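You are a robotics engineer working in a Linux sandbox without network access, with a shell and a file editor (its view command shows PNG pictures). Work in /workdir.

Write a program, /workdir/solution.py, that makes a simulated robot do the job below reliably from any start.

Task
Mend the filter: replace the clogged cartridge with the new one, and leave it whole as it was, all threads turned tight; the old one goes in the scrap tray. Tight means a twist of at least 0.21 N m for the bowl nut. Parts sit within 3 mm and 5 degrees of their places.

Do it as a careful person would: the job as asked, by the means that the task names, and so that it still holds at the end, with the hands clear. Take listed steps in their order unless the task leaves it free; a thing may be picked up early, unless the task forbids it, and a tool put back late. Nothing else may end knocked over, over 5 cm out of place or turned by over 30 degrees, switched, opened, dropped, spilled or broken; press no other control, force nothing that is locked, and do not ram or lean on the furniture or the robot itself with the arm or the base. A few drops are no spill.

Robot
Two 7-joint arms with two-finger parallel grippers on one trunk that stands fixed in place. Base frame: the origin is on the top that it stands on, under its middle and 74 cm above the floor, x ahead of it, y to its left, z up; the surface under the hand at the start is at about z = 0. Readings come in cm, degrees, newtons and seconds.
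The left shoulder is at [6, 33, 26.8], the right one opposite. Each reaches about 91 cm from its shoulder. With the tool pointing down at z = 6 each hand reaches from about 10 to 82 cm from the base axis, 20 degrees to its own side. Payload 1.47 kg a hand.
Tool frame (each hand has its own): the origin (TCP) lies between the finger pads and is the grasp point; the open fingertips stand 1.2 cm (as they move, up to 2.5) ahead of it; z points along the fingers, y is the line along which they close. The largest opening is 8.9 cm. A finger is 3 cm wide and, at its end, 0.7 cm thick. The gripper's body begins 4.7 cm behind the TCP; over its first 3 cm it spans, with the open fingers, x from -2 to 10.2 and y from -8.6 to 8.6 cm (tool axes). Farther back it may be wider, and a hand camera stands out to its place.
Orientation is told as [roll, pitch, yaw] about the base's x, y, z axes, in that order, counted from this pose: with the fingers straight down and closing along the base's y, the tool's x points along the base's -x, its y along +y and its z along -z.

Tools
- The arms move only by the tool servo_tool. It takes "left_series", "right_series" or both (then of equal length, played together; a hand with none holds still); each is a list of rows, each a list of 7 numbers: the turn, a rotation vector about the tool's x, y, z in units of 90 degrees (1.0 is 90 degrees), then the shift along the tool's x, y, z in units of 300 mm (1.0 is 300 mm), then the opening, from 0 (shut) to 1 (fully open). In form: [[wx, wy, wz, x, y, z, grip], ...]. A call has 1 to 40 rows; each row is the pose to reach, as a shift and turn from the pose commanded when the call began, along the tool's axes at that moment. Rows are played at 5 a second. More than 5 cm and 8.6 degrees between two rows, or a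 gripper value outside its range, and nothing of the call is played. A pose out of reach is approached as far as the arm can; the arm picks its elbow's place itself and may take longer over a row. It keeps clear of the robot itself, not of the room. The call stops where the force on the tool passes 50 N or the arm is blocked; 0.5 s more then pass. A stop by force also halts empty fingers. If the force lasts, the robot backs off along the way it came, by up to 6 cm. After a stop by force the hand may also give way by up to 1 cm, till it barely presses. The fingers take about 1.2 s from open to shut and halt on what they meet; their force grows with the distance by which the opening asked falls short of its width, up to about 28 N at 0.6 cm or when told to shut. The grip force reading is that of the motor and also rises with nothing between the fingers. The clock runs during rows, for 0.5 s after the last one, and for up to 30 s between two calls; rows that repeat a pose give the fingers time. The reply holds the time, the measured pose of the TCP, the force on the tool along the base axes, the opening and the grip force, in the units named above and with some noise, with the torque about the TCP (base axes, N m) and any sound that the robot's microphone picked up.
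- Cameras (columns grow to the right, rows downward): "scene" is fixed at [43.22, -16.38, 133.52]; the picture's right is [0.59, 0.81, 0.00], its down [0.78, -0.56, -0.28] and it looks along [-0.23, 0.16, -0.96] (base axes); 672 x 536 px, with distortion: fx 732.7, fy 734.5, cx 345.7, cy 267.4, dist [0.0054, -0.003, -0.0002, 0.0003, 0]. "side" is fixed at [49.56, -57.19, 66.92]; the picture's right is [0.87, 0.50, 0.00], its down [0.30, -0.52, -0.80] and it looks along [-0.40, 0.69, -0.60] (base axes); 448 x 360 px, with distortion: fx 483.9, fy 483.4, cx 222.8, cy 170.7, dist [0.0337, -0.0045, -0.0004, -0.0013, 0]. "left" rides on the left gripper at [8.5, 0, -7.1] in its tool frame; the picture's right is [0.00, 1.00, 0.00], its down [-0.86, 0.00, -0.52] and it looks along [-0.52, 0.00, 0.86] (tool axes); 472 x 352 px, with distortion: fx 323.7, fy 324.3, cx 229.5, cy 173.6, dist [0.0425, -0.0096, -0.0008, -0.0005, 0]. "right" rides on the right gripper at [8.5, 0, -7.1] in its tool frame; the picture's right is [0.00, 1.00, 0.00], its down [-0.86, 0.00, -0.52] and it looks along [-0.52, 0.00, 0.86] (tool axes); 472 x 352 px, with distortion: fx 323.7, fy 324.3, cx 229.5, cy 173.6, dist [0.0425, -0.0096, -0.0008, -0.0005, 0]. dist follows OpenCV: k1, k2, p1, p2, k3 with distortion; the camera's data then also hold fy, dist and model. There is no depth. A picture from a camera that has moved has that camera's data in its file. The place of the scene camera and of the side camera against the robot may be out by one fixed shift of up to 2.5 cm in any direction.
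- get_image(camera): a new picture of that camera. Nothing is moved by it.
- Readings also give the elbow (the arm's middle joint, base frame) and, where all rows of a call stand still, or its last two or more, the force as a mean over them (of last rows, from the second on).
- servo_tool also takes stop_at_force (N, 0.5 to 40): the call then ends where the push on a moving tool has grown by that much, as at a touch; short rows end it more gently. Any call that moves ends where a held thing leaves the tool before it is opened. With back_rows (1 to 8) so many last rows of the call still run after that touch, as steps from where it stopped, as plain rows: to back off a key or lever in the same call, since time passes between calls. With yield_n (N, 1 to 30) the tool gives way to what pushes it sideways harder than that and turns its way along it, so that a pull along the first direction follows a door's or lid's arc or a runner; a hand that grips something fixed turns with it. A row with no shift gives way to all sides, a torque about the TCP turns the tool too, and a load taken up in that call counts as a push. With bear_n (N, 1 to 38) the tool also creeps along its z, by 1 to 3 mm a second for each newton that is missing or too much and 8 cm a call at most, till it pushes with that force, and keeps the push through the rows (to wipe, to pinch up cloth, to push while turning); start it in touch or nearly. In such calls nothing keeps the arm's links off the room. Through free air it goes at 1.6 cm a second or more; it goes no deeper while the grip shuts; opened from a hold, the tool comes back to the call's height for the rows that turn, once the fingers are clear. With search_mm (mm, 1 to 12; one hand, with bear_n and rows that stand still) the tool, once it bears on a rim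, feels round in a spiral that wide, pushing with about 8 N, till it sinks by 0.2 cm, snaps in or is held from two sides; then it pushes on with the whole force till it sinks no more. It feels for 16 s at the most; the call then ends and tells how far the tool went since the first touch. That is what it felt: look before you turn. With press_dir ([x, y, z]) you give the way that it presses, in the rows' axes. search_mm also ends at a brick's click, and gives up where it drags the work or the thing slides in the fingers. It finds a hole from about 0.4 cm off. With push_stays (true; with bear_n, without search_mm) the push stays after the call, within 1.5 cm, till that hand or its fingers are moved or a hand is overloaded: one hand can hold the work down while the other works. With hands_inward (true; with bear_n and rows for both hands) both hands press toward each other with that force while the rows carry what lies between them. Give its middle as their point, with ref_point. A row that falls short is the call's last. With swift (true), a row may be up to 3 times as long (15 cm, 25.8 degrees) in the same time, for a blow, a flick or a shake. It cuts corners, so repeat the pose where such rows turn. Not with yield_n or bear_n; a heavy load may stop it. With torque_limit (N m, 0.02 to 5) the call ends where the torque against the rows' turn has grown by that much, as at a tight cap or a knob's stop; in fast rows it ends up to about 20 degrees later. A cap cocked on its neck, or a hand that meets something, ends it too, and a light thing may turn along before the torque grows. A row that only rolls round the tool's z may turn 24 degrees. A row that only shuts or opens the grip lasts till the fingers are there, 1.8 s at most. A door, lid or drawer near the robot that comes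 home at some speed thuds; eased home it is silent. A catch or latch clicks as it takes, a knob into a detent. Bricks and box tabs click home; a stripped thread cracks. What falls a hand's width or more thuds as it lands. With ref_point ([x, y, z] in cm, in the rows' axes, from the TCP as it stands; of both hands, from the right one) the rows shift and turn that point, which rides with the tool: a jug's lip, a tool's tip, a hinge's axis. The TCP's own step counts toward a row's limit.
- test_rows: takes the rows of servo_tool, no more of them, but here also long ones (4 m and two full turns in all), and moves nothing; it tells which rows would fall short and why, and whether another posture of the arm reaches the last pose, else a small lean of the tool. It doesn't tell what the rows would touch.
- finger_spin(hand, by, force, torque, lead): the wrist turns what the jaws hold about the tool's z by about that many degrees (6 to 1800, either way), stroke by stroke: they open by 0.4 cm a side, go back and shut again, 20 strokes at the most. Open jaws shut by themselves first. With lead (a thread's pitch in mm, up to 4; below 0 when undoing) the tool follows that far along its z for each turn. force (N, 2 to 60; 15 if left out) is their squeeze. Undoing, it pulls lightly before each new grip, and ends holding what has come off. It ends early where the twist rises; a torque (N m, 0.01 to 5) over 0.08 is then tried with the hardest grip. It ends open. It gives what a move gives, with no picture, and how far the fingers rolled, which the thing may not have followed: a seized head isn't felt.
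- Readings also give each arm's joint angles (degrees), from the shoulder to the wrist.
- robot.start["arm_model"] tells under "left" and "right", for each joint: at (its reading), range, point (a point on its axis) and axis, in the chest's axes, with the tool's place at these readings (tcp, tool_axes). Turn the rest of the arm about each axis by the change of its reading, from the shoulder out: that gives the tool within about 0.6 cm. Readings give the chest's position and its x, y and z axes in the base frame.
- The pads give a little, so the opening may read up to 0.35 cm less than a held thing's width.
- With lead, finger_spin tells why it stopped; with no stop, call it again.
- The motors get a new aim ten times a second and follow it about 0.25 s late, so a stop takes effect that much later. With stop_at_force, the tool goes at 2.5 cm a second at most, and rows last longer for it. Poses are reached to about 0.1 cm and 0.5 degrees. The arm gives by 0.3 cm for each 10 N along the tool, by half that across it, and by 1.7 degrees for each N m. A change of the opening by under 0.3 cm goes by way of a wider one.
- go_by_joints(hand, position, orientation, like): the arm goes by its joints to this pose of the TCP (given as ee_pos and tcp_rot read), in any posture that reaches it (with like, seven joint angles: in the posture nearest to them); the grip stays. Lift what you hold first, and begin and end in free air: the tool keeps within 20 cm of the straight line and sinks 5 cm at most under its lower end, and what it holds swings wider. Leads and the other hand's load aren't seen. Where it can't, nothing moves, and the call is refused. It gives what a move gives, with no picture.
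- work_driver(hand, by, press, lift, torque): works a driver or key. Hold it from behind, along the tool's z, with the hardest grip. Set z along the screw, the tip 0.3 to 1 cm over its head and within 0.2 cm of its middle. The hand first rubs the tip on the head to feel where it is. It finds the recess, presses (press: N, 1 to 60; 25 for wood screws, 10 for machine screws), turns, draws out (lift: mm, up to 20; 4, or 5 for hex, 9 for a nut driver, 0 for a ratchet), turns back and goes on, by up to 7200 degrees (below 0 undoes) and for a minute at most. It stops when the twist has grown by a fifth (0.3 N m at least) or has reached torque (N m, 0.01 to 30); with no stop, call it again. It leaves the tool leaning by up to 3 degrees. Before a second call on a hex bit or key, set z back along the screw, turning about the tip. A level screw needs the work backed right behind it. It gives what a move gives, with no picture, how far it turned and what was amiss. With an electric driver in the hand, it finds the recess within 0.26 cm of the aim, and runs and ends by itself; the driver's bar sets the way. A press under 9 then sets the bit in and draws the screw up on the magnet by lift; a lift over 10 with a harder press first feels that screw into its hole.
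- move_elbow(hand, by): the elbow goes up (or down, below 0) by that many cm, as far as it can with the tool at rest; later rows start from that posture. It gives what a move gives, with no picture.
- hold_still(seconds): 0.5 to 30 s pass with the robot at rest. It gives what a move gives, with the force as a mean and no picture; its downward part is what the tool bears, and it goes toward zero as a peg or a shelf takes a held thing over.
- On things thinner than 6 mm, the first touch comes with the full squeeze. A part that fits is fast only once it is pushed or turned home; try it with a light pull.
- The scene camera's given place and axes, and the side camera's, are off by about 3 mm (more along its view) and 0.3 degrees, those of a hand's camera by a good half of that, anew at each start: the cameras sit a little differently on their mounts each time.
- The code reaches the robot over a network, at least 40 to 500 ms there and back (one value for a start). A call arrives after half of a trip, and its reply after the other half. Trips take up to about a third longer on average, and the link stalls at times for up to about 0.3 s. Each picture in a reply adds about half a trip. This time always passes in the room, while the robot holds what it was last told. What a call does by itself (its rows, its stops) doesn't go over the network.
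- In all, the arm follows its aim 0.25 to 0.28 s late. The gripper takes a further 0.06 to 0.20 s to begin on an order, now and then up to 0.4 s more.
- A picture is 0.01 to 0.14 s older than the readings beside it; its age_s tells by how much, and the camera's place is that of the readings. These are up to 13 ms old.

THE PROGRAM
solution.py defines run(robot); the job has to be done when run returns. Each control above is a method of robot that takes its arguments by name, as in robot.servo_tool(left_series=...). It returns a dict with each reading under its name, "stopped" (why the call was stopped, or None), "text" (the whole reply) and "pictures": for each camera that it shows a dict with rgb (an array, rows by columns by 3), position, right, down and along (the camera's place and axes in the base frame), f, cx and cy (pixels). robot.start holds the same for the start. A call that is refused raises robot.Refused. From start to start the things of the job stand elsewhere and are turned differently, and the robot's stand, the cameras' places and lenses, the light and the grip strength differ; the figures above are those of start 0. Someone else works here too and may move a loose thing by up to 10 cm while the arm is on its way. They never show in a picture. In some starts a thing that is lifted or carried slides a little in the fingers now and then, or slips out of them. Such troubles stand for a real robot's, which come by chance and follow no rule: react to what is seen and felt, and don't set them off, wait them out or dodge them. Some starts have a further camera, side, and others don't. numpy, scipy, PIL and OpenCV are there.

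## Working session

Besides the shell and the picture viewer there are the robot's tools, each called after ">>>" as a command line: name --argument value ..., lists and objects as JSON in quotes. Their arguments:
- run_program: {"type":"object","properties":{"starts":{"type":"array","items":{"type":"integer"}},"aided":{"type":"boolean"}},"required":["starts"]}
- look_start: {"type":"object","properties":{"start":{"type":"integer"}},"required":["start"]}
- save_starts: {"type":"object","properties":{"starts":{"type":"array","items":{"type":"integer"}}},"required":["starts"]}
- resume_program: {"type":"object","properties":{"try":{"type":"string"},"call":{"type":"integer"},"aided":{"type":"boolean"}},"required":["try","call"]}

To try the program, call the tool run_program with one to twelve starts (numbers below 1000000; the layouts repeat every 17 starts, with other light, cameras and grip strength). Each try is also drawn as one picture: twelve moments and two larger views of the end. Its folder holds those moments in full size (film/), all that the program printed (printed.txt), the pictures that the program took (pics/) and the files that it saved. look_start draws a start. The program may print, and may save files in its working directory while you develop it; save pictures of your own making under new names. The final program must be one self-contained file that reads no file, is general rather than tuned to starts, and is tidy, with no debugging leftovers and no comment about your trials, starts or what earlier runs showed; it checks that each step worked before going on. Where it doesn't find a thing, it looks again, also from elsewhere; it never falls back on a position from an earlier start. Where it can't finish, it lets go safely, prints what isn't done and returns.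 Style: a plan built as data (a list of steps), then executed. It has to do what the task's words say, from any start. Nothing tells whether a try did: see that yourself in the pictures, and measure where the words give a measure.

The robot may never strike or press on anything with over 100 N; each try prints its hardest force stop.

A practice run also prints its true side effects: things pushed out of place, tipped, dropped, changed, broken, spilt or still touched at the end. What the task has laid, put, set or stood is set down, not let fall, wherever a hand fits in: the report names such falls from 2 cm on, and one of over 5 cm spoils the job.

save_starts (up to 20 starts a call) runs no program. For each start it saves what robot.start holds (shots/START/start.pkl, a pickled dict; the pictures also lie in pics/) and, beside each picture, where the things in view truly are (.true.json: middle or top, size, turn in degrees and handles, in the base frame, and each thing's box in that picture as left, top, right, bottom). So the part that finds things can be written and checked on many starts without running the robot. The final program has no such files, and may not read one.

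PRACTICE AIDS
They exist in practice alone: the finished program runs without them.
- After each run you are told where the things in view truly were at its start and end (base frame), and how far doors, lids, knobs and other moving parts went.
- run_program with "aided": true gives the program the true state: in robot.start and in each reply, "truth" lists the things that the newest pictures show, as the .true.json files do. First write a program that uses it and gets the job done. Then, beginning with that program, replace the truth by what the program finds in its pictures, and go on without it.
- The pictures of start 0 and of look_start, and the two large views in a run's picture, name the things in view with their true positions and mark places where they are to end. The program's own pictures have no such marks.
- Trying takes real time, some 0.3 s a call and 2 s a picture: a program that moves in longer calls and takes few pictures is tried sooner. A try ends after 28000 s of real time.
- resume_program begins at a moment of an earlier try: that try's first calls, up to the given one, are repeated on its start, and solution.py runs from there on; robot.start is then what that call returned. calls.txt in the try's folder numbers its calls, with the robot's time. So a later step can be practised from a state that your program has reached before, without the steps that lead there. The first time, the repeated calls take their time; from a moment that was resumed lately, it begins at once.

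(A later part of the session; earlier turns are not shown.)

View /workdir/v/a.png

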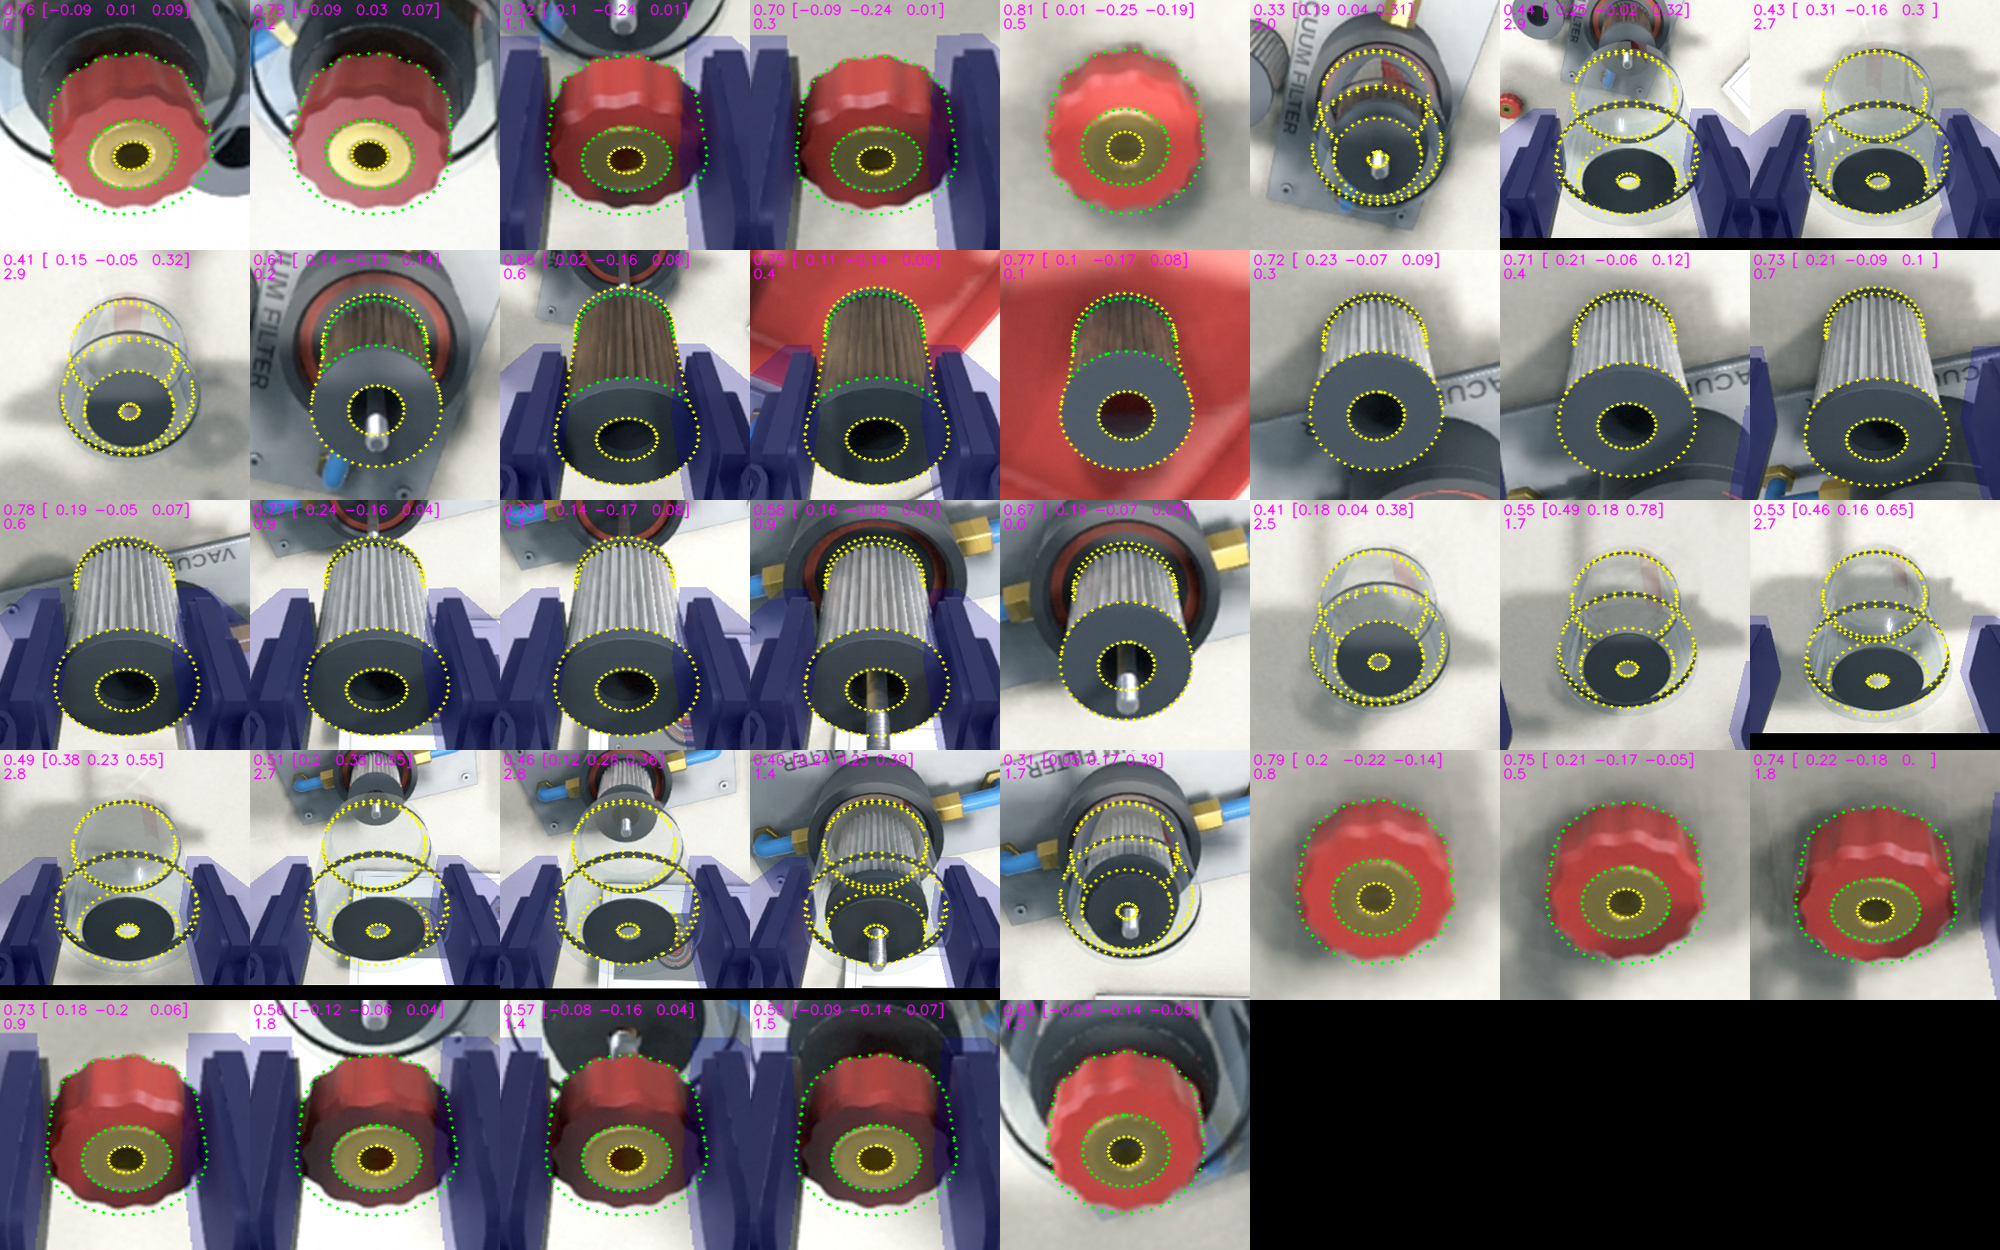

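```bash
cd /workdir && ls && ls parts dev runs && wc -l parts/* dev/* && cat build.sh && cat parts/00_head.py parts/10_body.py
```

```text
build.sh
dev
lg.sh
mont.py
parts
pics
runs
shots
solution.py
start0
v
dev:
after.py
caps.py
data.py
drop.py
feas.py
lib0.py
lint.py
log.py
ovl.py
rect.py
stub.py
t1.py
t2.py

parts:
00_head.py
10_body.py
20_room.py
30_view.py
40_arm.py
50_job.py

runs:
002_start1
003_start1
004_start1
005_start1
006_start12
008_start13
008_start2
009_start2
010_start22
010_start5
011_start1
012_start1
013_start1
014_start0
014_start1
014_start12
014_start3
014_start4
014_start7
015_start0
016_start12
017_start4
019_start0
019_start10
019_start12
019_start2
019_start3
019_start4
019_start5
019_start7
019_start8
019_start9
020_start22
020_start23
020_start24
020_start27
020_start30
020_start32
020_start35
020_start36
   68 parts/00_head.py
  131 parts/10_body.py
  144 parts/20_room.py
  188 parts/30_view.py
  231 parts/40_arm.py
  336 parts/50_job.py
   36 dev/after.py
    4 dev/caps.py
   41 dev/data.py
   20 dev/drop.py
   20 dev/feas.py
   43 dev/lib0.py
   23 dev/lint.py
   51 dev/log.py
   36 dev/ovl.py
   17 dev/rect.py
   44 dev/stub.py
   25 dev/t1.py
   13 dev/t2.py
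 1471 total
#!/bin/bash
cd /workdir
case $1 in
 stub) cat parts/00* parts/10* parts/20* dev/stub.py parts/40* parts/50* dev/log.py $2 > solution.py;;
 log) cat parts/*.py dev/log.py $2 > solution.py;;
 final) cat parts/*.py > solution.py;;
esac
python3 dev/lint.py $([ $1 = final ] && echo all) && wc -l solution.py
"""Replace the cartridge of a vacuum filter. Lengths are in cm, angles in degrees."""
import heapq
from dataclasses import dataclass

import cv2
import numpy as np
from numpy.linalg import norm
from scipy.ndimage import gaussian_filter1d
from scipy.optimize import least_squares
from scipy.spatial.distance import cdist
from scipy.spatial.transform import Rotation

UP = np.array([0.0, 0.0, 1.0])
DOWNWARD = np.diag([-1.0, 1.0, -1.0])


def unit(v):
    return v / norm(v, axis=-1, keepdims=True)


def about(axis, degrees):
    """Rotation matrices about "x", "y" or "z", for one angle or an array of them."""
    angle = np.radians(degrees)
    k = "xyz".index(axis)
    i, j = (k + 1) % 3, (k + 2) % 3
    rot = np.zeros(np.shape(angle) + (3, 3))
    rot[..., k, k] = 1
    rot[..., i, i] = rot[..., j, j] = np.cos(angle)
    rot[..., j, i] = np.sin(angle)
    rot[..., i, j] = -np.sin(angle)
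    return rot


def pointing_down(yaw):
    return about("z", yaw) @ DOWNWARD


def heading(degrees):
    return about("z", degrees)[..., 0]


def bearing(v):
    return float(np.degrees(np.arctan2(v[1], v[0])))


def angle_between(a, b):
    return float(np.degrees(np.arccos(np.clip(np.dot(a, b), -1, 1))))


def tipping(a, b):
    """The least rotation that takes direction a to direction b."""
    a, b = unit(a), unit(b)
    between = unit(a + b if a @ b > -0.999999 else np.cross(a, np.eye(3)[np.abs(a).argmin()]))
    return (np.eye(3) - 2 * np.outer(between, between)) @ (np.eye(3) - 2 * np.outer(a, a))


def at_height(point, z):
    return np.array([point[0], point[1], z], float)


class Setback(Exception):
    """Something did not work out; the step may be tried again."""


class Refusal(Setback):
    """The robot would not take a call."""


# ---------------------------------------------------------------- the robot's body
# The right arm stretched upward, seen from its shoulder; the left arm is its mirror image.

SIDES = ("left", "right")
SHOULDER = np.array([6.0, -33.0, 26.8])
MIRROR = {"left": np.array([1.0, -1.0, 1.0]), "right": np.ones(3)}
JOINT_POINTS = np.array([[0, 0, 0], [0, 0, 0], [0, 0, 29.3], [5.25, 0, 29.3],
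                         [-2.5, 0, 63.55], [-2.5, 0, 63.55], [-10.1, 0, 73.25]])
TCP_POINT = np.array([-10.1, 0, 88.25])
JOINT_LOW = np.array([-175, -116, -175, -3, -175, -95, -175.0])
JOINT_HIGH = np.array([175, 118, 175, 181, 175, 178, 175.0])
FULL_OPENING = 8.9
TOOL = 8

# Capsules: link, one end, other end, radius. Link TOOL is given in the tool's frame.
LINK_CAPSULES = [
    (0, (0, 0, -24), (0, 0, -12), 4.9), (0, (-7, 0, -24), (-7, 0, -24), 3.0),
    (0, (0, 0, -28), (0, 0, -28), 6.6), (1, (0, 0, -8), (0, 0, 0), 4.8),
    (2, (0, 0, 0), (0, 8.5, 0), 5.0), (2, (0, 9.5, 4), (0, 9.5, 7), 4.2),
    (2, (0, 8.5, 11), (0, 0, 11), 4.8), (2, (0, 0, 15), (0, 0, 20), 4.5),
    (3, (1, 0, 24), (3, -1, 27), 4.4), (3, (5.25, 0.5, 29.3), (5.25, -7, 29.3), 4.6),
    (4, (1.5, -7.5, 33), (-2.5, -7.5, 37), 4.0), (4, (-2.5, -3.5, 37), (-2.5, -3.5, 37), 4.2),
    (4, (-2.5, 0, 36), (-2.5, 0, 47), 4.2), (5, (-2.5, -3, 50), (-2.5, -7, 59), 3.3),
    (5, (-2.5, -7, 63.55), (-2.5, -3, 63.55), 3.6), (6, (-2.5, 1, 63.55), (-10.1, 0, 63.55), 3.9),
    (6, (-10.1, 0, 67), (-10.1, 0, 73), 4.1),
    (TOOL, (0, -1.5, -11.5), (0, 1.5, -11.5), 3.6), (TOOL, (0, -2.5, -7), (0, 2.5, -7), 2.4),
    (TOOL, (9, 0, -8), (9, 0, -8), 2.0), (TOOL, (6.3, 0, -11), (6.3, 0, -11), 1.3),
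    (TOOL, (-4, 0, -10), (-4, 0, -10), 2.7)]
MAST_CAPSULES = [((-1, 0, 10), (-20, 0, 80), 1.8), ((0, 0, 1.5), (0, 0, 2.5), 5.3),
                 ((-9, 0, 9), (4, 0, 9), 3.0), ((-17, -6, 86), (-17, 6, 86), 9.0)]


def beads(a, b, radius):
    """Centres of the spheres that stand for a capsule."""
    return np.linspace(a, b, 1 + int(np.ceil(norm(np.subtract(b, a)) / (0.9 * radius))))


_spheres = [(link, c, r) for link, a, b, r in LINK_CAPSULES for c in beads(a, b, r)]
BODY_LINK, BODY_CENTRE, BODY_RADIUS = (np.array(column) for column in zip(*_spheres))
MAST = np.array([(*c, r) for a, b, r in MAST_CAPSULES for c in beads(a, b, max(r, 2.5))])


def fingertip(width):
    """How far the fingertips stand ahead of the TCP at this opening."""
    return float(np.interp(width, [0, 3, 5.5, 7.5, FULL_OPENING], [2.5, 2.45, 2.15, 1.7, 1.2]))


def link_frames(side, joints):
    """Rotations and translations of all links and of the tool, for a batch of postures."""
    joints = np.atleast_2d(joints)
    rot = np.tile(np.eye(3), (len(joints), 1, 1))
    pos = np.tile(SHOULDER, (len(joints), 1))
    rots, places = [rot], [pos]
    for j, point in enumerate(JOINT_POINTS):
        turned = rot @ about("zy"[j % 2], joints[:, j])
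        pos, rot = pos + rot @ point - turned @ point, turned
        rots.append(rot)
        places.append(pos)
    rots.append(rot * [-1, -1, 1])
    places.append(pos + rot @ TCP_POINT)
    flip = MIRROR[side]
    return np.stack(rots, 1) * flip * flip[:, None], np.stack(places, 1) * flip


def tool_pose(side, joints):
    rots, places = link_frames(side, joints)
    return places[0, TOOL], rots[0, TOOL]


def body_spheres(side, joints, width, load=()):
    """Centres (posture, sphere, 3), radii and links; load: spheres in the tool's frame."""
    extra = [(0, s * y, z, r) for s in (-1, 1) for y, z, r in (
        (width / 2 + 2.6, -5.5, 1.6), (width / 2 + 0.9, -2.8, 1.5))]
    extra += [(x, s * (width / 2 + 0.3), fingertip(width) - back, 0.8)
              for s in (-1, 1) for x in (-0.8, 0.8) for back in (0.8, 2.4)]
    extra = np.array(extra + list(load))
    links = np.r_[BODY_LINK, [TOOL] * len(extra)]
    local = np.vstack([BODY_CENTRE * MIRROR[side], extra[:, :3]])
    rots, places = link_frames(side, joints)
    centres = np.einsum("nsij,sj->nsi", rots[:, links], local) + places[:, links]
    return centres, np.r_[BODY_RADIUS, extra[:, 3]], links


def postures(side, pos, rot, step=10):
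    """Joint angles that reach a pose, sampled round the last joint; NaN where there are none."""
    flip = MIRROR[side]
    pos, rot = np.asarray(pos) * flip - SHOULDER, rot * flip * flip[:, None]
    q7 = np.tile(np.arange(-170.0, 171, step), 2)
    branch = np.repeat([1, -1], len(q7) // 2)
    link6 = (rot * [-1, -1, 1]) @ about("z", -q7)
    wrist = pos + link6 @ (JOINT_POINTS[5] - TCP_POINT)
    upper, fore = JOINT_POINTS[3], JOINT_POINTS[5] - JOINT_POINTS[3]
    span = norm(wrist, axis=1)
    out, axis6 = wrist / span[:, None], link6[:, :, 1]
    with np.errstate(invalid="ignore", divide="ignore"):
        bend = np.arccos((span ** 2 - upper @ upper - fore @ fore) / (2 * norm(upper) * norm(fore)))
        q4 = np.degrees(bend + np.arctan2(upper[0], upper[2]) - np.arctan2(fore[0], fore[2]))
        inner = upper + about("y", q4) @ fore
        slope = np.degrees(np.arctan2(inner[:, 0], inner[:, 2]))
        along = (axis6 * out).sum(1)
        across = unit(axis6 - along[:, None] * out)
        share = -along / np.tan(np.radians(q4 - slope)) / np.sqrt(1 - along ** 2)
        sag = share[:, None] * across + (branch * np.sqrt(1 - share ** 2))[:, None] * np.cross(out, across)
        link3 = np.stack([sag, np.cross(out, sag), out], 2) @ about("y", -slope)
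        hand = (link3 @ about("y", q4)).transpose(0, 2, 1) @ link6
        found = [np.column_stack([
            np.degrees(np.arctan2(s * link3[:, 1, 2], s * link3[:, 0, 2])),
            np.degrees(s * np.arccos(link3[:, 2, 2])),
            np.degrees(np.arctan2(s * link3[:, 2, 1], -s * link3[:, 2, 0])), q4,
            np.degrees(np.arctan2(-hand[:, 0, 1], hand[:, 1, 1])),
            np.degrees(np.arctan2(-hand[:, 2, 0], hand[:, 2, 2])), q7]) for s in (1, -1)]
    return np.vstack(found)


def joint_slack(joints):
    """Degrees from each joint to the nearer end of its range."""
    return np.minimum(joints - JOINT_LOW, JOINT_HIGH - joints)


def sphere_gaps(centres, radii, others):
    """Gaps (posture, sphere) to the nearest of a fixed set of spheres (x, y, z, radius)."""
    gaps = cdist(centres.reshape(-1, 3), others[:, :3]) - others[:, 3]
    return gaps.min(1).reshape(centres.shape[:2]) - radii


def own_gap(centres, radii, links):
    """The least gap between those links of one arm that can meet."""
    a, b = np.nonzero((links[:, None] >= 4) & (links <= np.minimum(links[:, None] - 3, 4)))
    return (norm(centres[:, a] - centres[:, b], axis=2) - radii[a] - radii[b]).min(1)
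```

```bash
cd /workdir && cat parts/20_room.py parts/30_view.py
```

```text
# ---------------------------------------------------------------- the things on the bench

@dataclass(frozen=True)
class Part:
    name: str
    radius: float
    height: float
    seat: float         # height of its foot when it is in the filter
    grip: float         # height of the TCP over its middle when it is held
    opening: float      # how far the fingers open to pass it
    bodies: tuple       # rings about its axis: inner and outer radius, lower and upper end, look


# Looks, as ranks in lightness and redness.
BACKGROUND = BRASS = PAPER = (1, 0)
DARK, HOLE, RED, DIRT = (0, 0), (-1, 0), (1, 1), (0, 0.5)


def cartridge(name, pleats):
    return Part(name, 2.0, 5.5, 4.0, 2.75, 6.2, (
        (0.85, 2.0, 2.45, 2.75, DARK), (0.85, 2.0, -2.75, -2.45, DARK),
        (0, 1.9, -2.45, 2.45, pleats), (0, 0.85, -2.75, 2.75, HOLE)))


NUT = Part("bowl nut", 1.5, 1.78, 10.27, 1.9, 5.0, (
    (0.8, 1.45, -0.3, 0.89, RED), (0.33, 0.8, -0.89, 0.89, BRASS), (0, 0.33, -0.89, 0.89, HOLE)))
BOWL = Part("filter bowl", 2.78, 6.27, 4.0, 3.1, 7.8, (
    (0.38, 1.7, 3.0, 3.13, DARK), (2.6, 2.6, 2.05, 2.35, DARK), (2.6, 2.6, -2.3, -2.0, DARK)))
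OLD, NEW = cartridge("clogged cartridge", DIRT), cartridge("new cartridge", PAPER)

ROD_TOP = 11.65
THREAD_START = 10.87    # height of the nut's foot where its thread begins to bite
THREAD_PITCH = 0.1
TRAY_HALF = np.array([8.5, 6.5])
TRAY_HEIGHT, TRAY_FLOOR = 3.5, 0.4
PLATE_HALF, PLATE_TOP = np.array([9.5, 5.0]), 0.4
SHEET_WIDTH, SHEET_RISE, SHEET_RUN, SHEET_DEPTH = 42.0, 26.5, 14.0, 19.3
BENCH_LOW, BENCH_HIGH = np.array([-70, -30]), np.array([70, 60])    # from the plate bolted to it


@dataclass
class Pose:
    """Where a round part is: its middle, and its axis from foot to top."""
    centre: np.ndarray
    axis: np.ndarray

    def carried(self, pos, rot):
        return Pose(pos + rot @ self.centre, rot @ self.axis)

    def seen_from(self, pos, rot):
        return Pose(rot.T @ (self.centre - pos), rot.T @ self.axis)


@dataclass
class Site:
    """A place and a direction on the bench top."""
    origin: np.ndarray
    yaw: float

    def to_base(self, points):
        return self.origin + np.asarray(points, float) @ about("z", self.yaw).T

    def to_local(self, points):
        return (points - self.origin) @ about("z", self.yaw)

    def covers(self, points, half):
        return (np.abs(self.to_local(points)[..., :2]) < half).all(-1)

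    def box(self, centre, half, lean=0.0, rounding=0.0):
        return Solid(self.to_base(centre), about("z", self.yaw) @ about("x", lean), np.array(half), rounding)


@dataclass
class Solid:
    """A box that is grown and rounded about its z; with no width it is a cylinder."""
    centre: np.ndarray
    rot: np.ndarray
    half: np.ndarray
    rounding: float

    def gaps(self, points):
        d = np.abs((points - self.centre) @ self.rot) - self.half
        side = norm(np.maximum(d[..., :2], 0), axis=-1) + np.minimum(d[..., :2].max(-1), 0) - self.rounding
        inside = np.minimum(np.maximum(side, d[..., 2]), 0)
        return np.hypot(np.maximum(side, 0), np.maximum(d[..., 2], 0)) + inside


class Room:
    """What has been seen of the bench."""

    def __init__(self):
        self.plate = self.tray = self.leaflet = None
        self.fitted = {NUT, BOWL, OLD}
        self.loose = {}

    def place_of(self, part):
        return Pose(at_height(self.plate.origin, part.seat + part.height / 2), UP)

    def standing(self, part, spot):
        return Pose(at_height(spot, self.floor_at(spot) + part.height / 2), UP)

    def places(self):
        return [site.origin for site in (self.plate, self.tray) if site] + [pose.centre for pose in self.loose.values()]

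    def floor_at(self, points):
        floor = np.zeros(np.shape(points)[:-1])
        for site, half, z in ((self.tray, TRAY_HALF, TRAY_FLOOR), (self.plate, PLATE_HALF, PLATE_TOP)):
            if site:
                floor = np.where(site.covers(points, half), z, floor)
        return floor

    def edge_gap(self, points):
        local = self.plate.to_local(points)[..., :2]
        return np.minimum(local - BENCH_LOW, BENCH_HIGH - local).min(-1)

    def solids(self, ignore=None):
        solids, poses = [], dict(self.loose)
        if self.plate:
            poses.update({part: self.place_of(part) for part in self.fitted})
            solids += [self.plate.box((0, BENCH_HIGH[1] + 20, 0), (200, 20, 200)),
                       self.plate.box((0, 0, 2.35), (0, 0, 2.35), rounding=3.4),
                       self.plate.box((0, 0, 1.6), (8.2, 0.9, 1.6)),
                       self.plate.box((0, 0, ROD_TOP / 2), (0, 0, ROD_TOP / 2), rounding=0.3)]
        if self.tray:
            x, y, z = *TRAY_HALF, TRAY_HEIGHT / 2
            solids += [self.tray.box((s * (x - 0.2), 0, z), (0.2, y, z)) for s in (-1, 1)]
            solids += [self.tray.box((0, s * (y - 0.2), z), (x, 0.2, z)) for s in (-1, 1)]
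        if self.leaflet:
            wide = SHEET_WIDTH / 2 + 1
            solids += [self.leaflet.box((0, SHEET_RUN / 2, SHEET_RISE / 2),
                                        (wide, np.hypot(SHEET_RUN, SHEET_RISE) / 2, 1),
                                        lean=bearing((SHEET_RUN, SHEET_RISE))),
                       self.leaflet.box((0, SHEET_DEPTH - 5, 10), (wide, 5, 10)),
                       self.leaflet.box((0, SHEET_DEPTH / 2, 0), (wide, SHEET_DEPTH / 2, 1))]
        return solids + [Solid(pose.centre, tipping(UP, pose.axis), np.array([0, 0, part.height / 2]), part.radius)
                         for part, pose in poses.items() if part != ignore]

    def gaps(self, points, ignore=None):
        gaps = np.full(np.shape(points)[:-1], 99.0)
        for solid in self.solids(ignore):
            gaps = np.minimum(gaps, solid.gaps(points))
        return gaps


# ---------------------------------------------------------------- pictures

class View:
    """A picture, the place of its camera, and which of its pixels the robot leaves clear."""

    def __init__(self, picture):
        self.rgb = np.asarray(picture["rgb"], np.float32)
        self.origin = np.array(picture["position"], float)
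        self.axes = np.array([picture["right"], picture["down"], picture["along"]], float)
        self.focal = np.array([picture["f"], picture.get("fy", picture["f"])])
        self.middle = np.array([picture["cx"], picture["cy"]])
        self.distortion = [*picture.get("dist", []), 0, 0, 0, 0, 0][:5]
        self.clear = np.ones(self.rgb.shape[:2], np.float32)

    def depth(self, points):
        return (points - self.origin) @ self.axes[2]

    def project(self, points):
        x, y, z = np.moveaxis((points - self.origin) @ self.axes.T, -1, 0)
        x, y = x / np.maximum(z, 0.1), y / np.maximum(z, 0.1)
        k1, k2, p1, p2, k3 = self.distortion
        r2 = np.minimum(x * x + y * y, 2)
        grow = 1 + r2 * (k1 + r2 * (k2 + r2 * k3)) + np.clip(2 * (p1 * y + p2 * x), -0.1, 0.1)
        return np.stack([x * grow + p2 * r2, y * grow + p1 * r2], -1) * self.focal + self.middle

    def cover_spheres(self, spheres):
        for *centre, radius in spheres:
            sight = centre - self.origin
            if self.depth(np.array(centre)) > radius:
                rim = heading(np.arange(0, 360, 30)) @ tipping(UP, sight).T
                self.cover(centre + radius * rim)

    def cover(self, corners):
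        hull = cv2.convexHull(np.clip(self.project(corners), -2e4, 2e4).astype(np.int32))
        cv2.fillConvexPoly(self.clear, hull, 0)


def sample(image, pixels):
    """The image at these pixels (rows of column and row); zero outside it."""
    return cv2.remap(image, pixels.astype(np.float32), None, cv2.INTER_LINEAR)


# ---------------------------------------------------------------- finding a round part by its edges

def surface_at(part, eye, rays):
    """The look of what each ray meets first; all in the part's own frame."""
    inner, outer, low, high = np.array([body[:4] for body in part.bodies]).T[..., None]
    a, b = (rays[:, :2] ** 2).sum(1) + 1e-9, rays[:, :2] @ eye[:2]
    reach = []
    with np.errstate(invalid="ignore", divide="ignore"):
        root = np.sqrt(b * b - a * (eye[:2] @ eye[:2] - outer ** 2))
        for t in ((-b - root) / a, (-b + root) / a):
            z = eye[2] + t * rays[:, 2]
            reach.append(np.where((low <= z) & (z <= high), t, np.inf))
        for t in ((low - eye[2]) / rays[:, 2], (high - eye[2]) / rays[:, 2]):
            radius = np.hypot(eye[0] + t * rays[:, 0], eye[1] + t * rays[:, 1])
            reach.append(np.where((inner <= radius) & (radius <= outer), t, np.inf))
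    reach = np.min(reach, 0)
    looks = np.array([body[4] for body in part.bodies] + [BACKGROUND])
    return looks[np.where(np.isfinite(reach.min(0)), reach.argmin(0), -1)]


def outline(part, pose, eye, count=48):
    """Edges that show from the eye: points, directions in which a tint grows across them, and that tint."""
    rot = tipping(UP, pose.axis)
    eye = rot.T @ (eye - pose.centre)
    points, tangents = [], []
    for radius, z in sorted({(r, z) for body in part.bodies for r in body[:2] for z in body[2:4] if r}):
        angles = np.linspace(0, 360, int(count * np.sqrt(radius / part.radius)), endpoint=False)
        points.append(radius * heading(angles) + z * UP)
        tangents.append(heading(angles + 90))
    for _, radius, low, high, _ in part.bodies:
        if norm(eye[:2]) > radius:
            levels = np.linspace(low, high, 2 + int(count * (high - low) / part.radius / 6 * norm(unit(eye)[:2])))[1:-1]
            spread = np.degrees(np.arccos(radius / norm(eye[:2])))
            for angle in (bearing(eye) - spread, bearing(eye) + spread):
                points.append(radius * heading(angle) + np.outer(levels, UP))
                tangents.append(np.outer(np.ones_like(levels), UP))
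    points = np.vstack(points)
    across = unit(np.cross(np.vstack(tangents), points - eye))
    step = surface_at(part, eye, points + 0.015 * across - eye) - surface_at(part, eye, points - 0.015 * across - eye)
    tint = np.abs(step).argmax(1)
    sign = np.sign(step[np.arange(len(step)), tint])
    shows = sign != 0
    return pose.centre + points[shows] @ rot.T, (sign[:, None] * across)[shows] @ rot.T, tint[shows]


def tints(rgb):
    """Lightness and redness. Red counts as light, so that dark parts stand out in the tray too."""
    return np.stack([rgb[..., 0], rgb[..., 0] - rgb[..., 1]])


def edges_near(view, points, across, tint, reach):
    """For each point of an outline: its pixel, its direction, and the offset and strength of the nearest edge."""
    pixels = view.project(points)
    normals = unit(view.project(points + 0.01 * across) - pixels)
    offsets = np.arange(-np.ceil(reach) - 2, np.ceil(reach) + 2.1, 0.5)
    line = pixels[:, None] + offsets[:, None] * normals[:, None]
    rgb = np.mean([sample(view.rgb, line + aside * normals[:, None, ::-1] * [1, -1]) for aside in (-1, 0, 1)], 0)
    profile = tints(rgb)[tint, np.arange(len(tint))]
    slope = gaussian_filter1d(profile, 1.6, order=1, axis=1, mode="nearest") * 2
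    strength = slope / (gaussian_filter1d(rgb[..., 0], 3, axis=1, mode="nearest") + 15)
    peaks = (slope >= np.roll(slope, 1, 1)) & (slope > np.roll(slope, -1, 1)) & (np.abs(offsets) <= reach)
    worth = np.where(peaks & (sample(view.clear, line) > 0.99), np.tanh(strength / 0.15), 0)
    row, k = np.arange(len(tint)), (worth * np.exp(-(offsets / reach) ** 2))[:, 1:-1].argmax(1) + 1
    before, at, after = slope[row, k - 1], slope[row, k], slope[row, k + 1]
    trim = np.clip(0.25 * (after - before) / np.maximum(2 * at - before - after, 1e-6), -0.25, 0.25)
    return pixels, normals, offsets[k] + trim, np.clip(worth[row, k] / 0.35 - 0.3, 0, 1)


def fit(view, part, guess, slack, frame=np.eye(3), reach=0.5):
    """Fits a part to the picture's edges: the share of them that agrees, and the pose.

    slack tells how far the guess may be off: along the frame's axes, and in degrees about its x and y.
    """
    def motion(change):
        return frame @ change[:3], Rotation.from_rotvec(frame[:, :2] @ change[3:], degrees=True).as_matrix()

    def misses(change):
        shift, turn = motion(change)
        return ((view.project(guess.centre + shift + own @ turn.T) - pixels) * normals).sum(1) - offsets

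    scale = view.focal[0] / max(view.depth(guess.centre), 5)
    close, slack = max(1.0, 0.05 * scale), np.array(slack, float)
    change, pose = np.zeros(5), guess
    for share in (1, 0.7, 0.45, 0.3, 0.2, 0.15):
        points, across, tint = outline(part, pose, view.origin)
        shown = sample(view.clear, view.project(points)[None])[0] > 0.99
        if shown.mean() < 0.4:
            return 0.0, guess
        span = max(reach * share * scale, 2 * close)
        pixels, normals, offsets, strength = edges_near(view, points[shown], across[shown], tint[shown], span)
        own = (points[shown] - pose.centre) @ motion(change)[1]
        for _ in range(3):
            miss = misses(change)
            slopes = np.column_stack([(misses(change + 1e-3 * step) - miss) * 1e3 for step in np.diag(slack)])
            weighed = slopes.T * strength / (1 + (2.5 * miss / span) ** 2) ** 2 / span ** 2
            change = change - slack * np.linalg.solve(weighed @ slopes + np.eye(5), weighed @ miss + change / slack)
        shift, turn = motion(change)
        pose = Pose(guess.centre + shift, turn @ guess.axis)
    agreeing = strength / (1 + (misses(change) / close) ** 4)
    return float(agreeing.sum() / max(shown.sum(), 0.7 * len(shown))), pose


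def edge_maps(view, grid):
    """For a grid of points: how well an edge of each tint and of each of 16 directions shows near each."""
    pixels = view.project(grid)
    stride = norm(pixels[0, 1] - pixels[0, 0])
    rgb = np.mean([sample(view.rgb, pixels + 0.3 * stride * np.array(corner))
                   for corner in ((1, 1), (1, -1), (-1, 1), (-1, -1))], 0)
    weight = cv2.erode(sample(view.clear, pixels), np.ones((5, 5))) / (cv2.blur(rgb[..., 0], (3, 3)) + 15) / 8
    maps = []
    for image in tints(rgb):
        slope = np.stack([cv2.Sobel(image, -1, 0, 1), cv2.Sobel(image, -1, 1, 0)], -1) * weight[..., None]
        size = norm(slope, axis=2) + 1e-6
        facing = np.clip(4 * slope @ heading(np.arange(16) * 22.5)[:, :2].T.astype(np.float32) / size[..., None] - 3, 0, 1)
        maps.append(cv2.dilate(facing * np.clip(size / 0.1 - 0.25, 0, 1)[..., None], np.ones((3, 3))))
    return np.moveaxis(np.array(maps), 3, 1).copy()


def scan(view, part, poses, half):
    """Slides a part over a square about each of the poses, which share a spot; scores and poses of the best."""
    cell = part.radius / 22 + 0.06
    spot = poses[0].centre
    travel, rim = int(np.ceil(half / cell)), int(np.hypot(part.radius, part.height / 2) * 1.8 / cell)
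    steps = np.arange(-travel - rim, travel + rim + 1) * cell
    maps = edge_maps(view, spot + np.stack(np.meshgrid(steps, steps, [0], indexing="ij"), -1)[:, :, 0])
    if maps.max((2, 3)).sum() < 4:
        return []
    windows = np.lib.stride_tricks.sliding_window_view(maps, (2 * travel + 1,) * 2, axis=(2, 3))

    def cells(points):
        rays = points - view.origin
        return (view.origin + rays * (spot[2] - view.origin[2]) / rays[:, 2:] - spot)[:, :2] / cell

    found = []
    for pose in poses:
        points, across, tint = outline(part, pose, view.origin, 24)
        at = cells(points)
        along = cells(points + 0.01 * np.cross(across, unit(points - view.origin))) - at
        direction = np.round(np.arctan2(-along[:, 0], along[:, 1]) / np.pi * 8).astype(int) % 16
        i, j = np.clip(np.round(at).astype(int) + rim, 0, 2 * rim).T
        scores = windows[tint, direction, i, j].mean(0)
        best = np.array(np.unravel_index(scores.argmax(), scores.shape))
        found.append((scores.max(), Pose(pose.centre + at_height((best - travel) * cell, 0), pose.axis)))
    return found
```

```bash
cd /workdir && cat parts/40_arm.py
```

```text
# ---------------------------------------------------------------- planning and moving an arm

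# Gaps are told for: the robot to itself, the arm to the room, the hand to things, the hand to the top.
LEAST_GAPS = np.array([1.6, 1.5, 0.0, -0.3])
TRAVEL_GAPS = np.array([3.3, 3.0, 2.0, 2.0])
EASY_GAPS = np.array([4.5, 4.5, 2.0, -0.3])
LONGEST_SWING = np.array([30, 30, 30, 30, 30, 30, 90])


@dataclass
class Stance:
    """A way of the arm to pass through a few tool poses that lie close together."""
    cost: float
    poses: list
    joints: np.ndarray


class Link:
    """The line to the robot, with its latest readings."""

    def __init__(self, robot):
        self.robot, self.reading = robot, dict(robot.start)

    def call(self, control, **arguments):
        try:
            reply = getattr(self.robot, control)(**arguments)
        except self.robot.Refused as refusal:
            raise Refusal(f"{control} was refused: {refusal}") from None
        self.reading.update(reply)
        return reply

    def read(self, side, name):
        return np.array(self.reading[f"{side}_{name}"], float)

    def spheres(self, side):
        centres, radii, _ = body_spheres(side, self.read(side, "joint angles"), self.read(side, "grip_width"))
        return np.c_[centres[0], radii]


class Arm:
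    def __init__(self, link, room, side):
        self.link, self.room, self.side = link, room, side
        self.other_side = SIDES[1 - SIDES.index(side)]
        self.aim = self.pos, self.rot
        self.opening = min(self.width, FULL_OPENING)
        self.held = self.hold = None    # the part in the fingers, and its pose in the tool's frame
        self.span = 0.0                 # the opening at which it was gripped

    pos = property(lambda self: self.link.read(self.side, "ee_pos"))
    joints = property(lambda self: self.link.read(self.side, "joint angles"))
    width = property(lambda self: float(self.link.read(self.side, "grip_width")))
    force = property(lambda self: self.link.read(self.side, "wrist_force"))
    twist = property(lambda self: self.link.read(self.side, "ft_torque")[2])

    @property
    def rot(self):
        return Rotation.from_euler("xyz", self.link.read(self.side, "tcp_rot"), degrees=True).as_matrix() @ DOWNWARD

    def load(self):
        """Spheres round the held part, in the tool's frame."""
        if not self.held:
            return []
        reach = max(self.held.height / 2 - 0.8 * self.held.radius, 0)
        return [(*(self.hold.centre + s * reach * self.hold.axis), 1.1 * self.held.radius) for s in (-1, 1)]

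    def gaps(self, joints, width, load=(), ignore=None, alone=False):
        """The four gaps of each posture; alone counts only the column of the other arm."""
        centres, radii, links = body_spheres(self.side, joints, width, load)
        other = self.link.spheres(self.other_side)
        other = np.vstack([other[:(BODY_LINK < 2).sum()] if alone else other, MAST])
        own = own_gap(centres, radii, links)
        centres, radii, hand = centres[:, links >= 2], radii[links >= 2], links[links >= 2] == TOOL
        room, top = self.room.gaps(centres, ignore) - radii, centres[..., 2] - radii
        return np.column_stack([np.minimum(own, sphere_gaps(centres, radii, other).min(1) + 0.5),
                                np.minimum(room, top)[:, ~hand].min(1),
                                room[:, hand].min(1), top[:, hand].min(1)])

    def stance(self, choices, width, ignore=None, spin=0, alone=False):
        """The easiest of the choices (lists of tool poses), with room to roll both ways by spin; or None."""
        joints = np.concatenate([np.stack([postures(self.side, *pose) for pose in poses], 1) for poses in choices])
        choice = np.repeat(np.arange(len(choices)), len(joints) // len(choices))
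        if spin:
            rolls = np.outer(np.linspace(-spin, spin, 6), np.eye(7)[6])
            joints = np.concatenate([joints, joints[:, -1:] + rolls], 1)
        slack = joint_slack(joints).min(1)
        fit = (slack > 6).all(1) & (np.ptp(joints[..., :6], axis=1) < 90).all(1)
        joints, choice, slack = joints[fit], choice[fit], slack[fit]
        if not len(joints):
            return None
        elbow_axis = link_frames(self.side, joints[:, -1])[0][:, 3, 2, 1]
        cost = (4 * elbow_axis ** 2 + 1.5 * (1 - np.cos(np.radians(joints[:, -1, [2, 4]]))).sum(1)
                + (np.maximum(1 - slack / [30, 25, 30, 15, 30, 25, 70], 0) ** 2).sum(1) * 4
                + norm(joints[:, 0] - self.joints, axis=1) / 250)
        best = None
        for batch in np.array_split(np.argsort(cost), 1 + len(cost) // 50):
            if best and cost[batch[0]] >= best.cost:
                break
            gaps = self.gaps(joints[batch].reshape(-1, 7), width, (), ignore, alone)
            gaps = gaps.reshape(len(batch), -1, 4).min(1)
            total = cost[batch] + np.maximum(EASY_GAPS - gaps, 0) ** 2 @ [0.6, 0.2, 1.0, 0]
            total[(gaps < LEAST_GAPS).any(1)] = np.inf
            k = total.argmin()
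            if total[k] < (best.cost if best else np.inf):
                best = Stance(total[k], choices[choice[batch[k]]], joints[batch[k]])
        return best

    def waypoints(self, start, goal):
        """Postures for a route to pass through: over its ends, between them, and scattered."""
        rng = np.random.default_rng(0)
        nodes = []
        for share in (0, 0.25, 0.5, 0.75, 1):
            between = start + share * (goal - start)
            pos, rot = tool_pose(self.side, between)
            outward = unit(at_height(pos - SHOULDER * MIRROR[self.side], 0))
            for rise in (0, 3, 6, 10, 15, 21, 28, 36):
                for out in (0, 6, 14):
                    found = postures(self.side, pos + rise * UP + out * outward, rot, 5)
                    away = np.nan_to_num(norm(found - between, axis=1), nan=np.inf)
                    if away.min() < np.inf and rise + out:
                        nodes += [np.r_[found[away.argmin(), :6], roll] for roll in {start[6], goal[6], between[6]}]
        for spread in (15, 30, 50):
            nodes += list(start + rng.random((120, 7)) * (goal - start) + rng.normal(0, spread, (120, 7)))
        nodes = np.array(nodes)
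        return nodes[(joint_slack(nodes) > 5).all(1)]

    def route(self, goal):
        """Postures that lead to the goal along clear straight lines in joint space; or None."""
        start, load = self.joints, self.load()
        ends = np.array([start, goal])
        end_gaps = self.gaps(ends, self.width, load)
        upright = max(0.0, link_frames(self.side, ends)[0][:, TOOL, 2, 2].max() + 0.15)

        def clear(joints):
            away = cdist(joints, ends, "chebyshev")[..., None]
            need = np.minimum(TRAVEL_GAPS, (end_gaps - 0.4 + 0.03 * away).min(1))
            level = link_frames(self.side, joints)[0][:, TOOL, 2, 2] < upright
            return (self.gaps(joints, self.width, load) >= need).all(1) & level

        def passable(a, b):
            line = np.linspace(a, b, 3 + int(np.abs(b - a).max() / 2))
            return clear(line[2::5]).all() and clear(line).all()

        if passable(start, goal):
            return [start, goal]
        nodes = self.waypoints(start, goal)
        nodes = np.vstack([ends, nodes[clear(nodes)]])
        lengths = cdist(nodes, nodes, w=[1, 1.5, 0.7, 1, 0.5, 0.5, 0.2])
        queue, parent = [(0.0, 0.0, 0, 0)], {}
        for _ in range(20000):
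            if not queue or 1 in parent:
                break
            _, length, node, before = heapq.heappop(queue)
            if node in parent or (node and not passable(nodes[before], nodes[node])):
                continue
            parent[node] = before
            for k in set(range(len(nodes))) - set(parent):
                so_far = length + lengths[node, k] + 5
                heapq.heappush(queue, (so_far + 1.3 * lengths[k, 1], so_far, k, node))
        if 1 not in parent:
            return None
        path = [1]
        while path[-1]:
            path.append(parent[path[-1]])
        return list(nodes[path[::-1]])

    def follow(self, path):
        """Goes along a route in short pieces, which leave the robot no room for detours of its own."""
        for start, goal in zip(path, path[1:]):
            stops = np.linspace(start, goal, 2 + int((np.abs(goal - start) / LONGEST_SWING).max()))
            for a, b in zip(stops, stops[1:]):
                self.swing(a, b)

    def swing(self, start, goal):
        pos, rot = tool_pose(self.side, goal)
        angles = Rotation.from_matrix(rot @ DOWNWARD).as_euler("xyz", degrees=True)
        try:
            stopped = self.moved(self.link.call("go_by_joints", hand=self.side, position=pos.tolist(),
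                                                orientation=angles.tolist(), like=goal.tolist()), pos, rot)
        except Refusal:
            if np.abs(goal - start).max() > 8:
                return self.follow([start, (start + goal) / 2, goal])
            stopped = self.line(pos, rot)
        if stopped:
            raise Setback(f"the {self.side} arm was stopped on its way")

    def moved(self, reply, pos, rot):
        """Keeps track of the aim and the held part after a move; tells whether it was stopped."""
        short = "out of reach" in reply["text"]
        self.aim = (self.pos, self.rot) if reply["stopped"] or short else (pos, rot)
        if self.held and (self.width < self.span - 0.5 or self.link.read(self.side, "finger_force") < 5):
            part, self.held = self.held, None
            raise Setback(f"the {part.name} slipped out of the fingers")
        if short and norm(self.pos - pos) > 0.3:
            raise Setback(f"the {self.side} arm fell short")
        return bool(reply["stopped"])

    def play(self, poses, **options):
        """Plays tool poses (position, rotation, opening) as rows; tells whether they were stopped."""
        pos, rot = self.aim
        rows = [[*(Rotation.from_matrix(rot.T @ r).as_rotvec(degrees=True) / 90).tolist(),
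                 *(rot.T @ (p - pos) / 30).tolist(), float(opening / FULL_OPENING)] for p, r, opening in poses]
        reply = self.link.call("servo_tool", **{f"{self.side}_series": rows}, **options)
        self.opening = poses[-1][2]
        return self.moved(reply, *poses[-1][:2])

    def line(self, pos, rot=None, step=2.0, turn=6.0, **options):
        """Moves the tool straight to a pose, by so much a row; tells whether it was stopped."""
        start, start_rot = self.aim
        swing = Rotation.from_matrix(start_rot.T @ (start_rot if rot is None else rot)).as_rotvec()
        count = int(np.clip(np.ceil(max(norm(pos - start) / step, np.degrees(norm(swing)) / turn)), 1, 40))
        return self.play([(start + (pos - start) * share, start_rot @ Rotation.from_rotvec(swing * share).as_matrix(),
                           self.opening) for share in np.arange(1, count + 1) / count], **options)

    def shift(self, by, **options):
        return self.line(self.aim[0] + by, **options)

    def settle(self, pos, rot=None, within=0.05):
        """Goes to a pose close by and trims away what the joints' play leaves over."""
        self.line(pos, rot, step=0.6, stop_at_force=8)
        for _ in range(4):
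            miss = pos - self.pos
            if norm(miss * [1, 1, 0.4]) < within or norm(miss) > 0.6:
                break
            self.shift(0.7 * miss)

    def open_to(self, opening):
        if opening:
            self.held = None
        self.play([(*self.aim, opening)])
```

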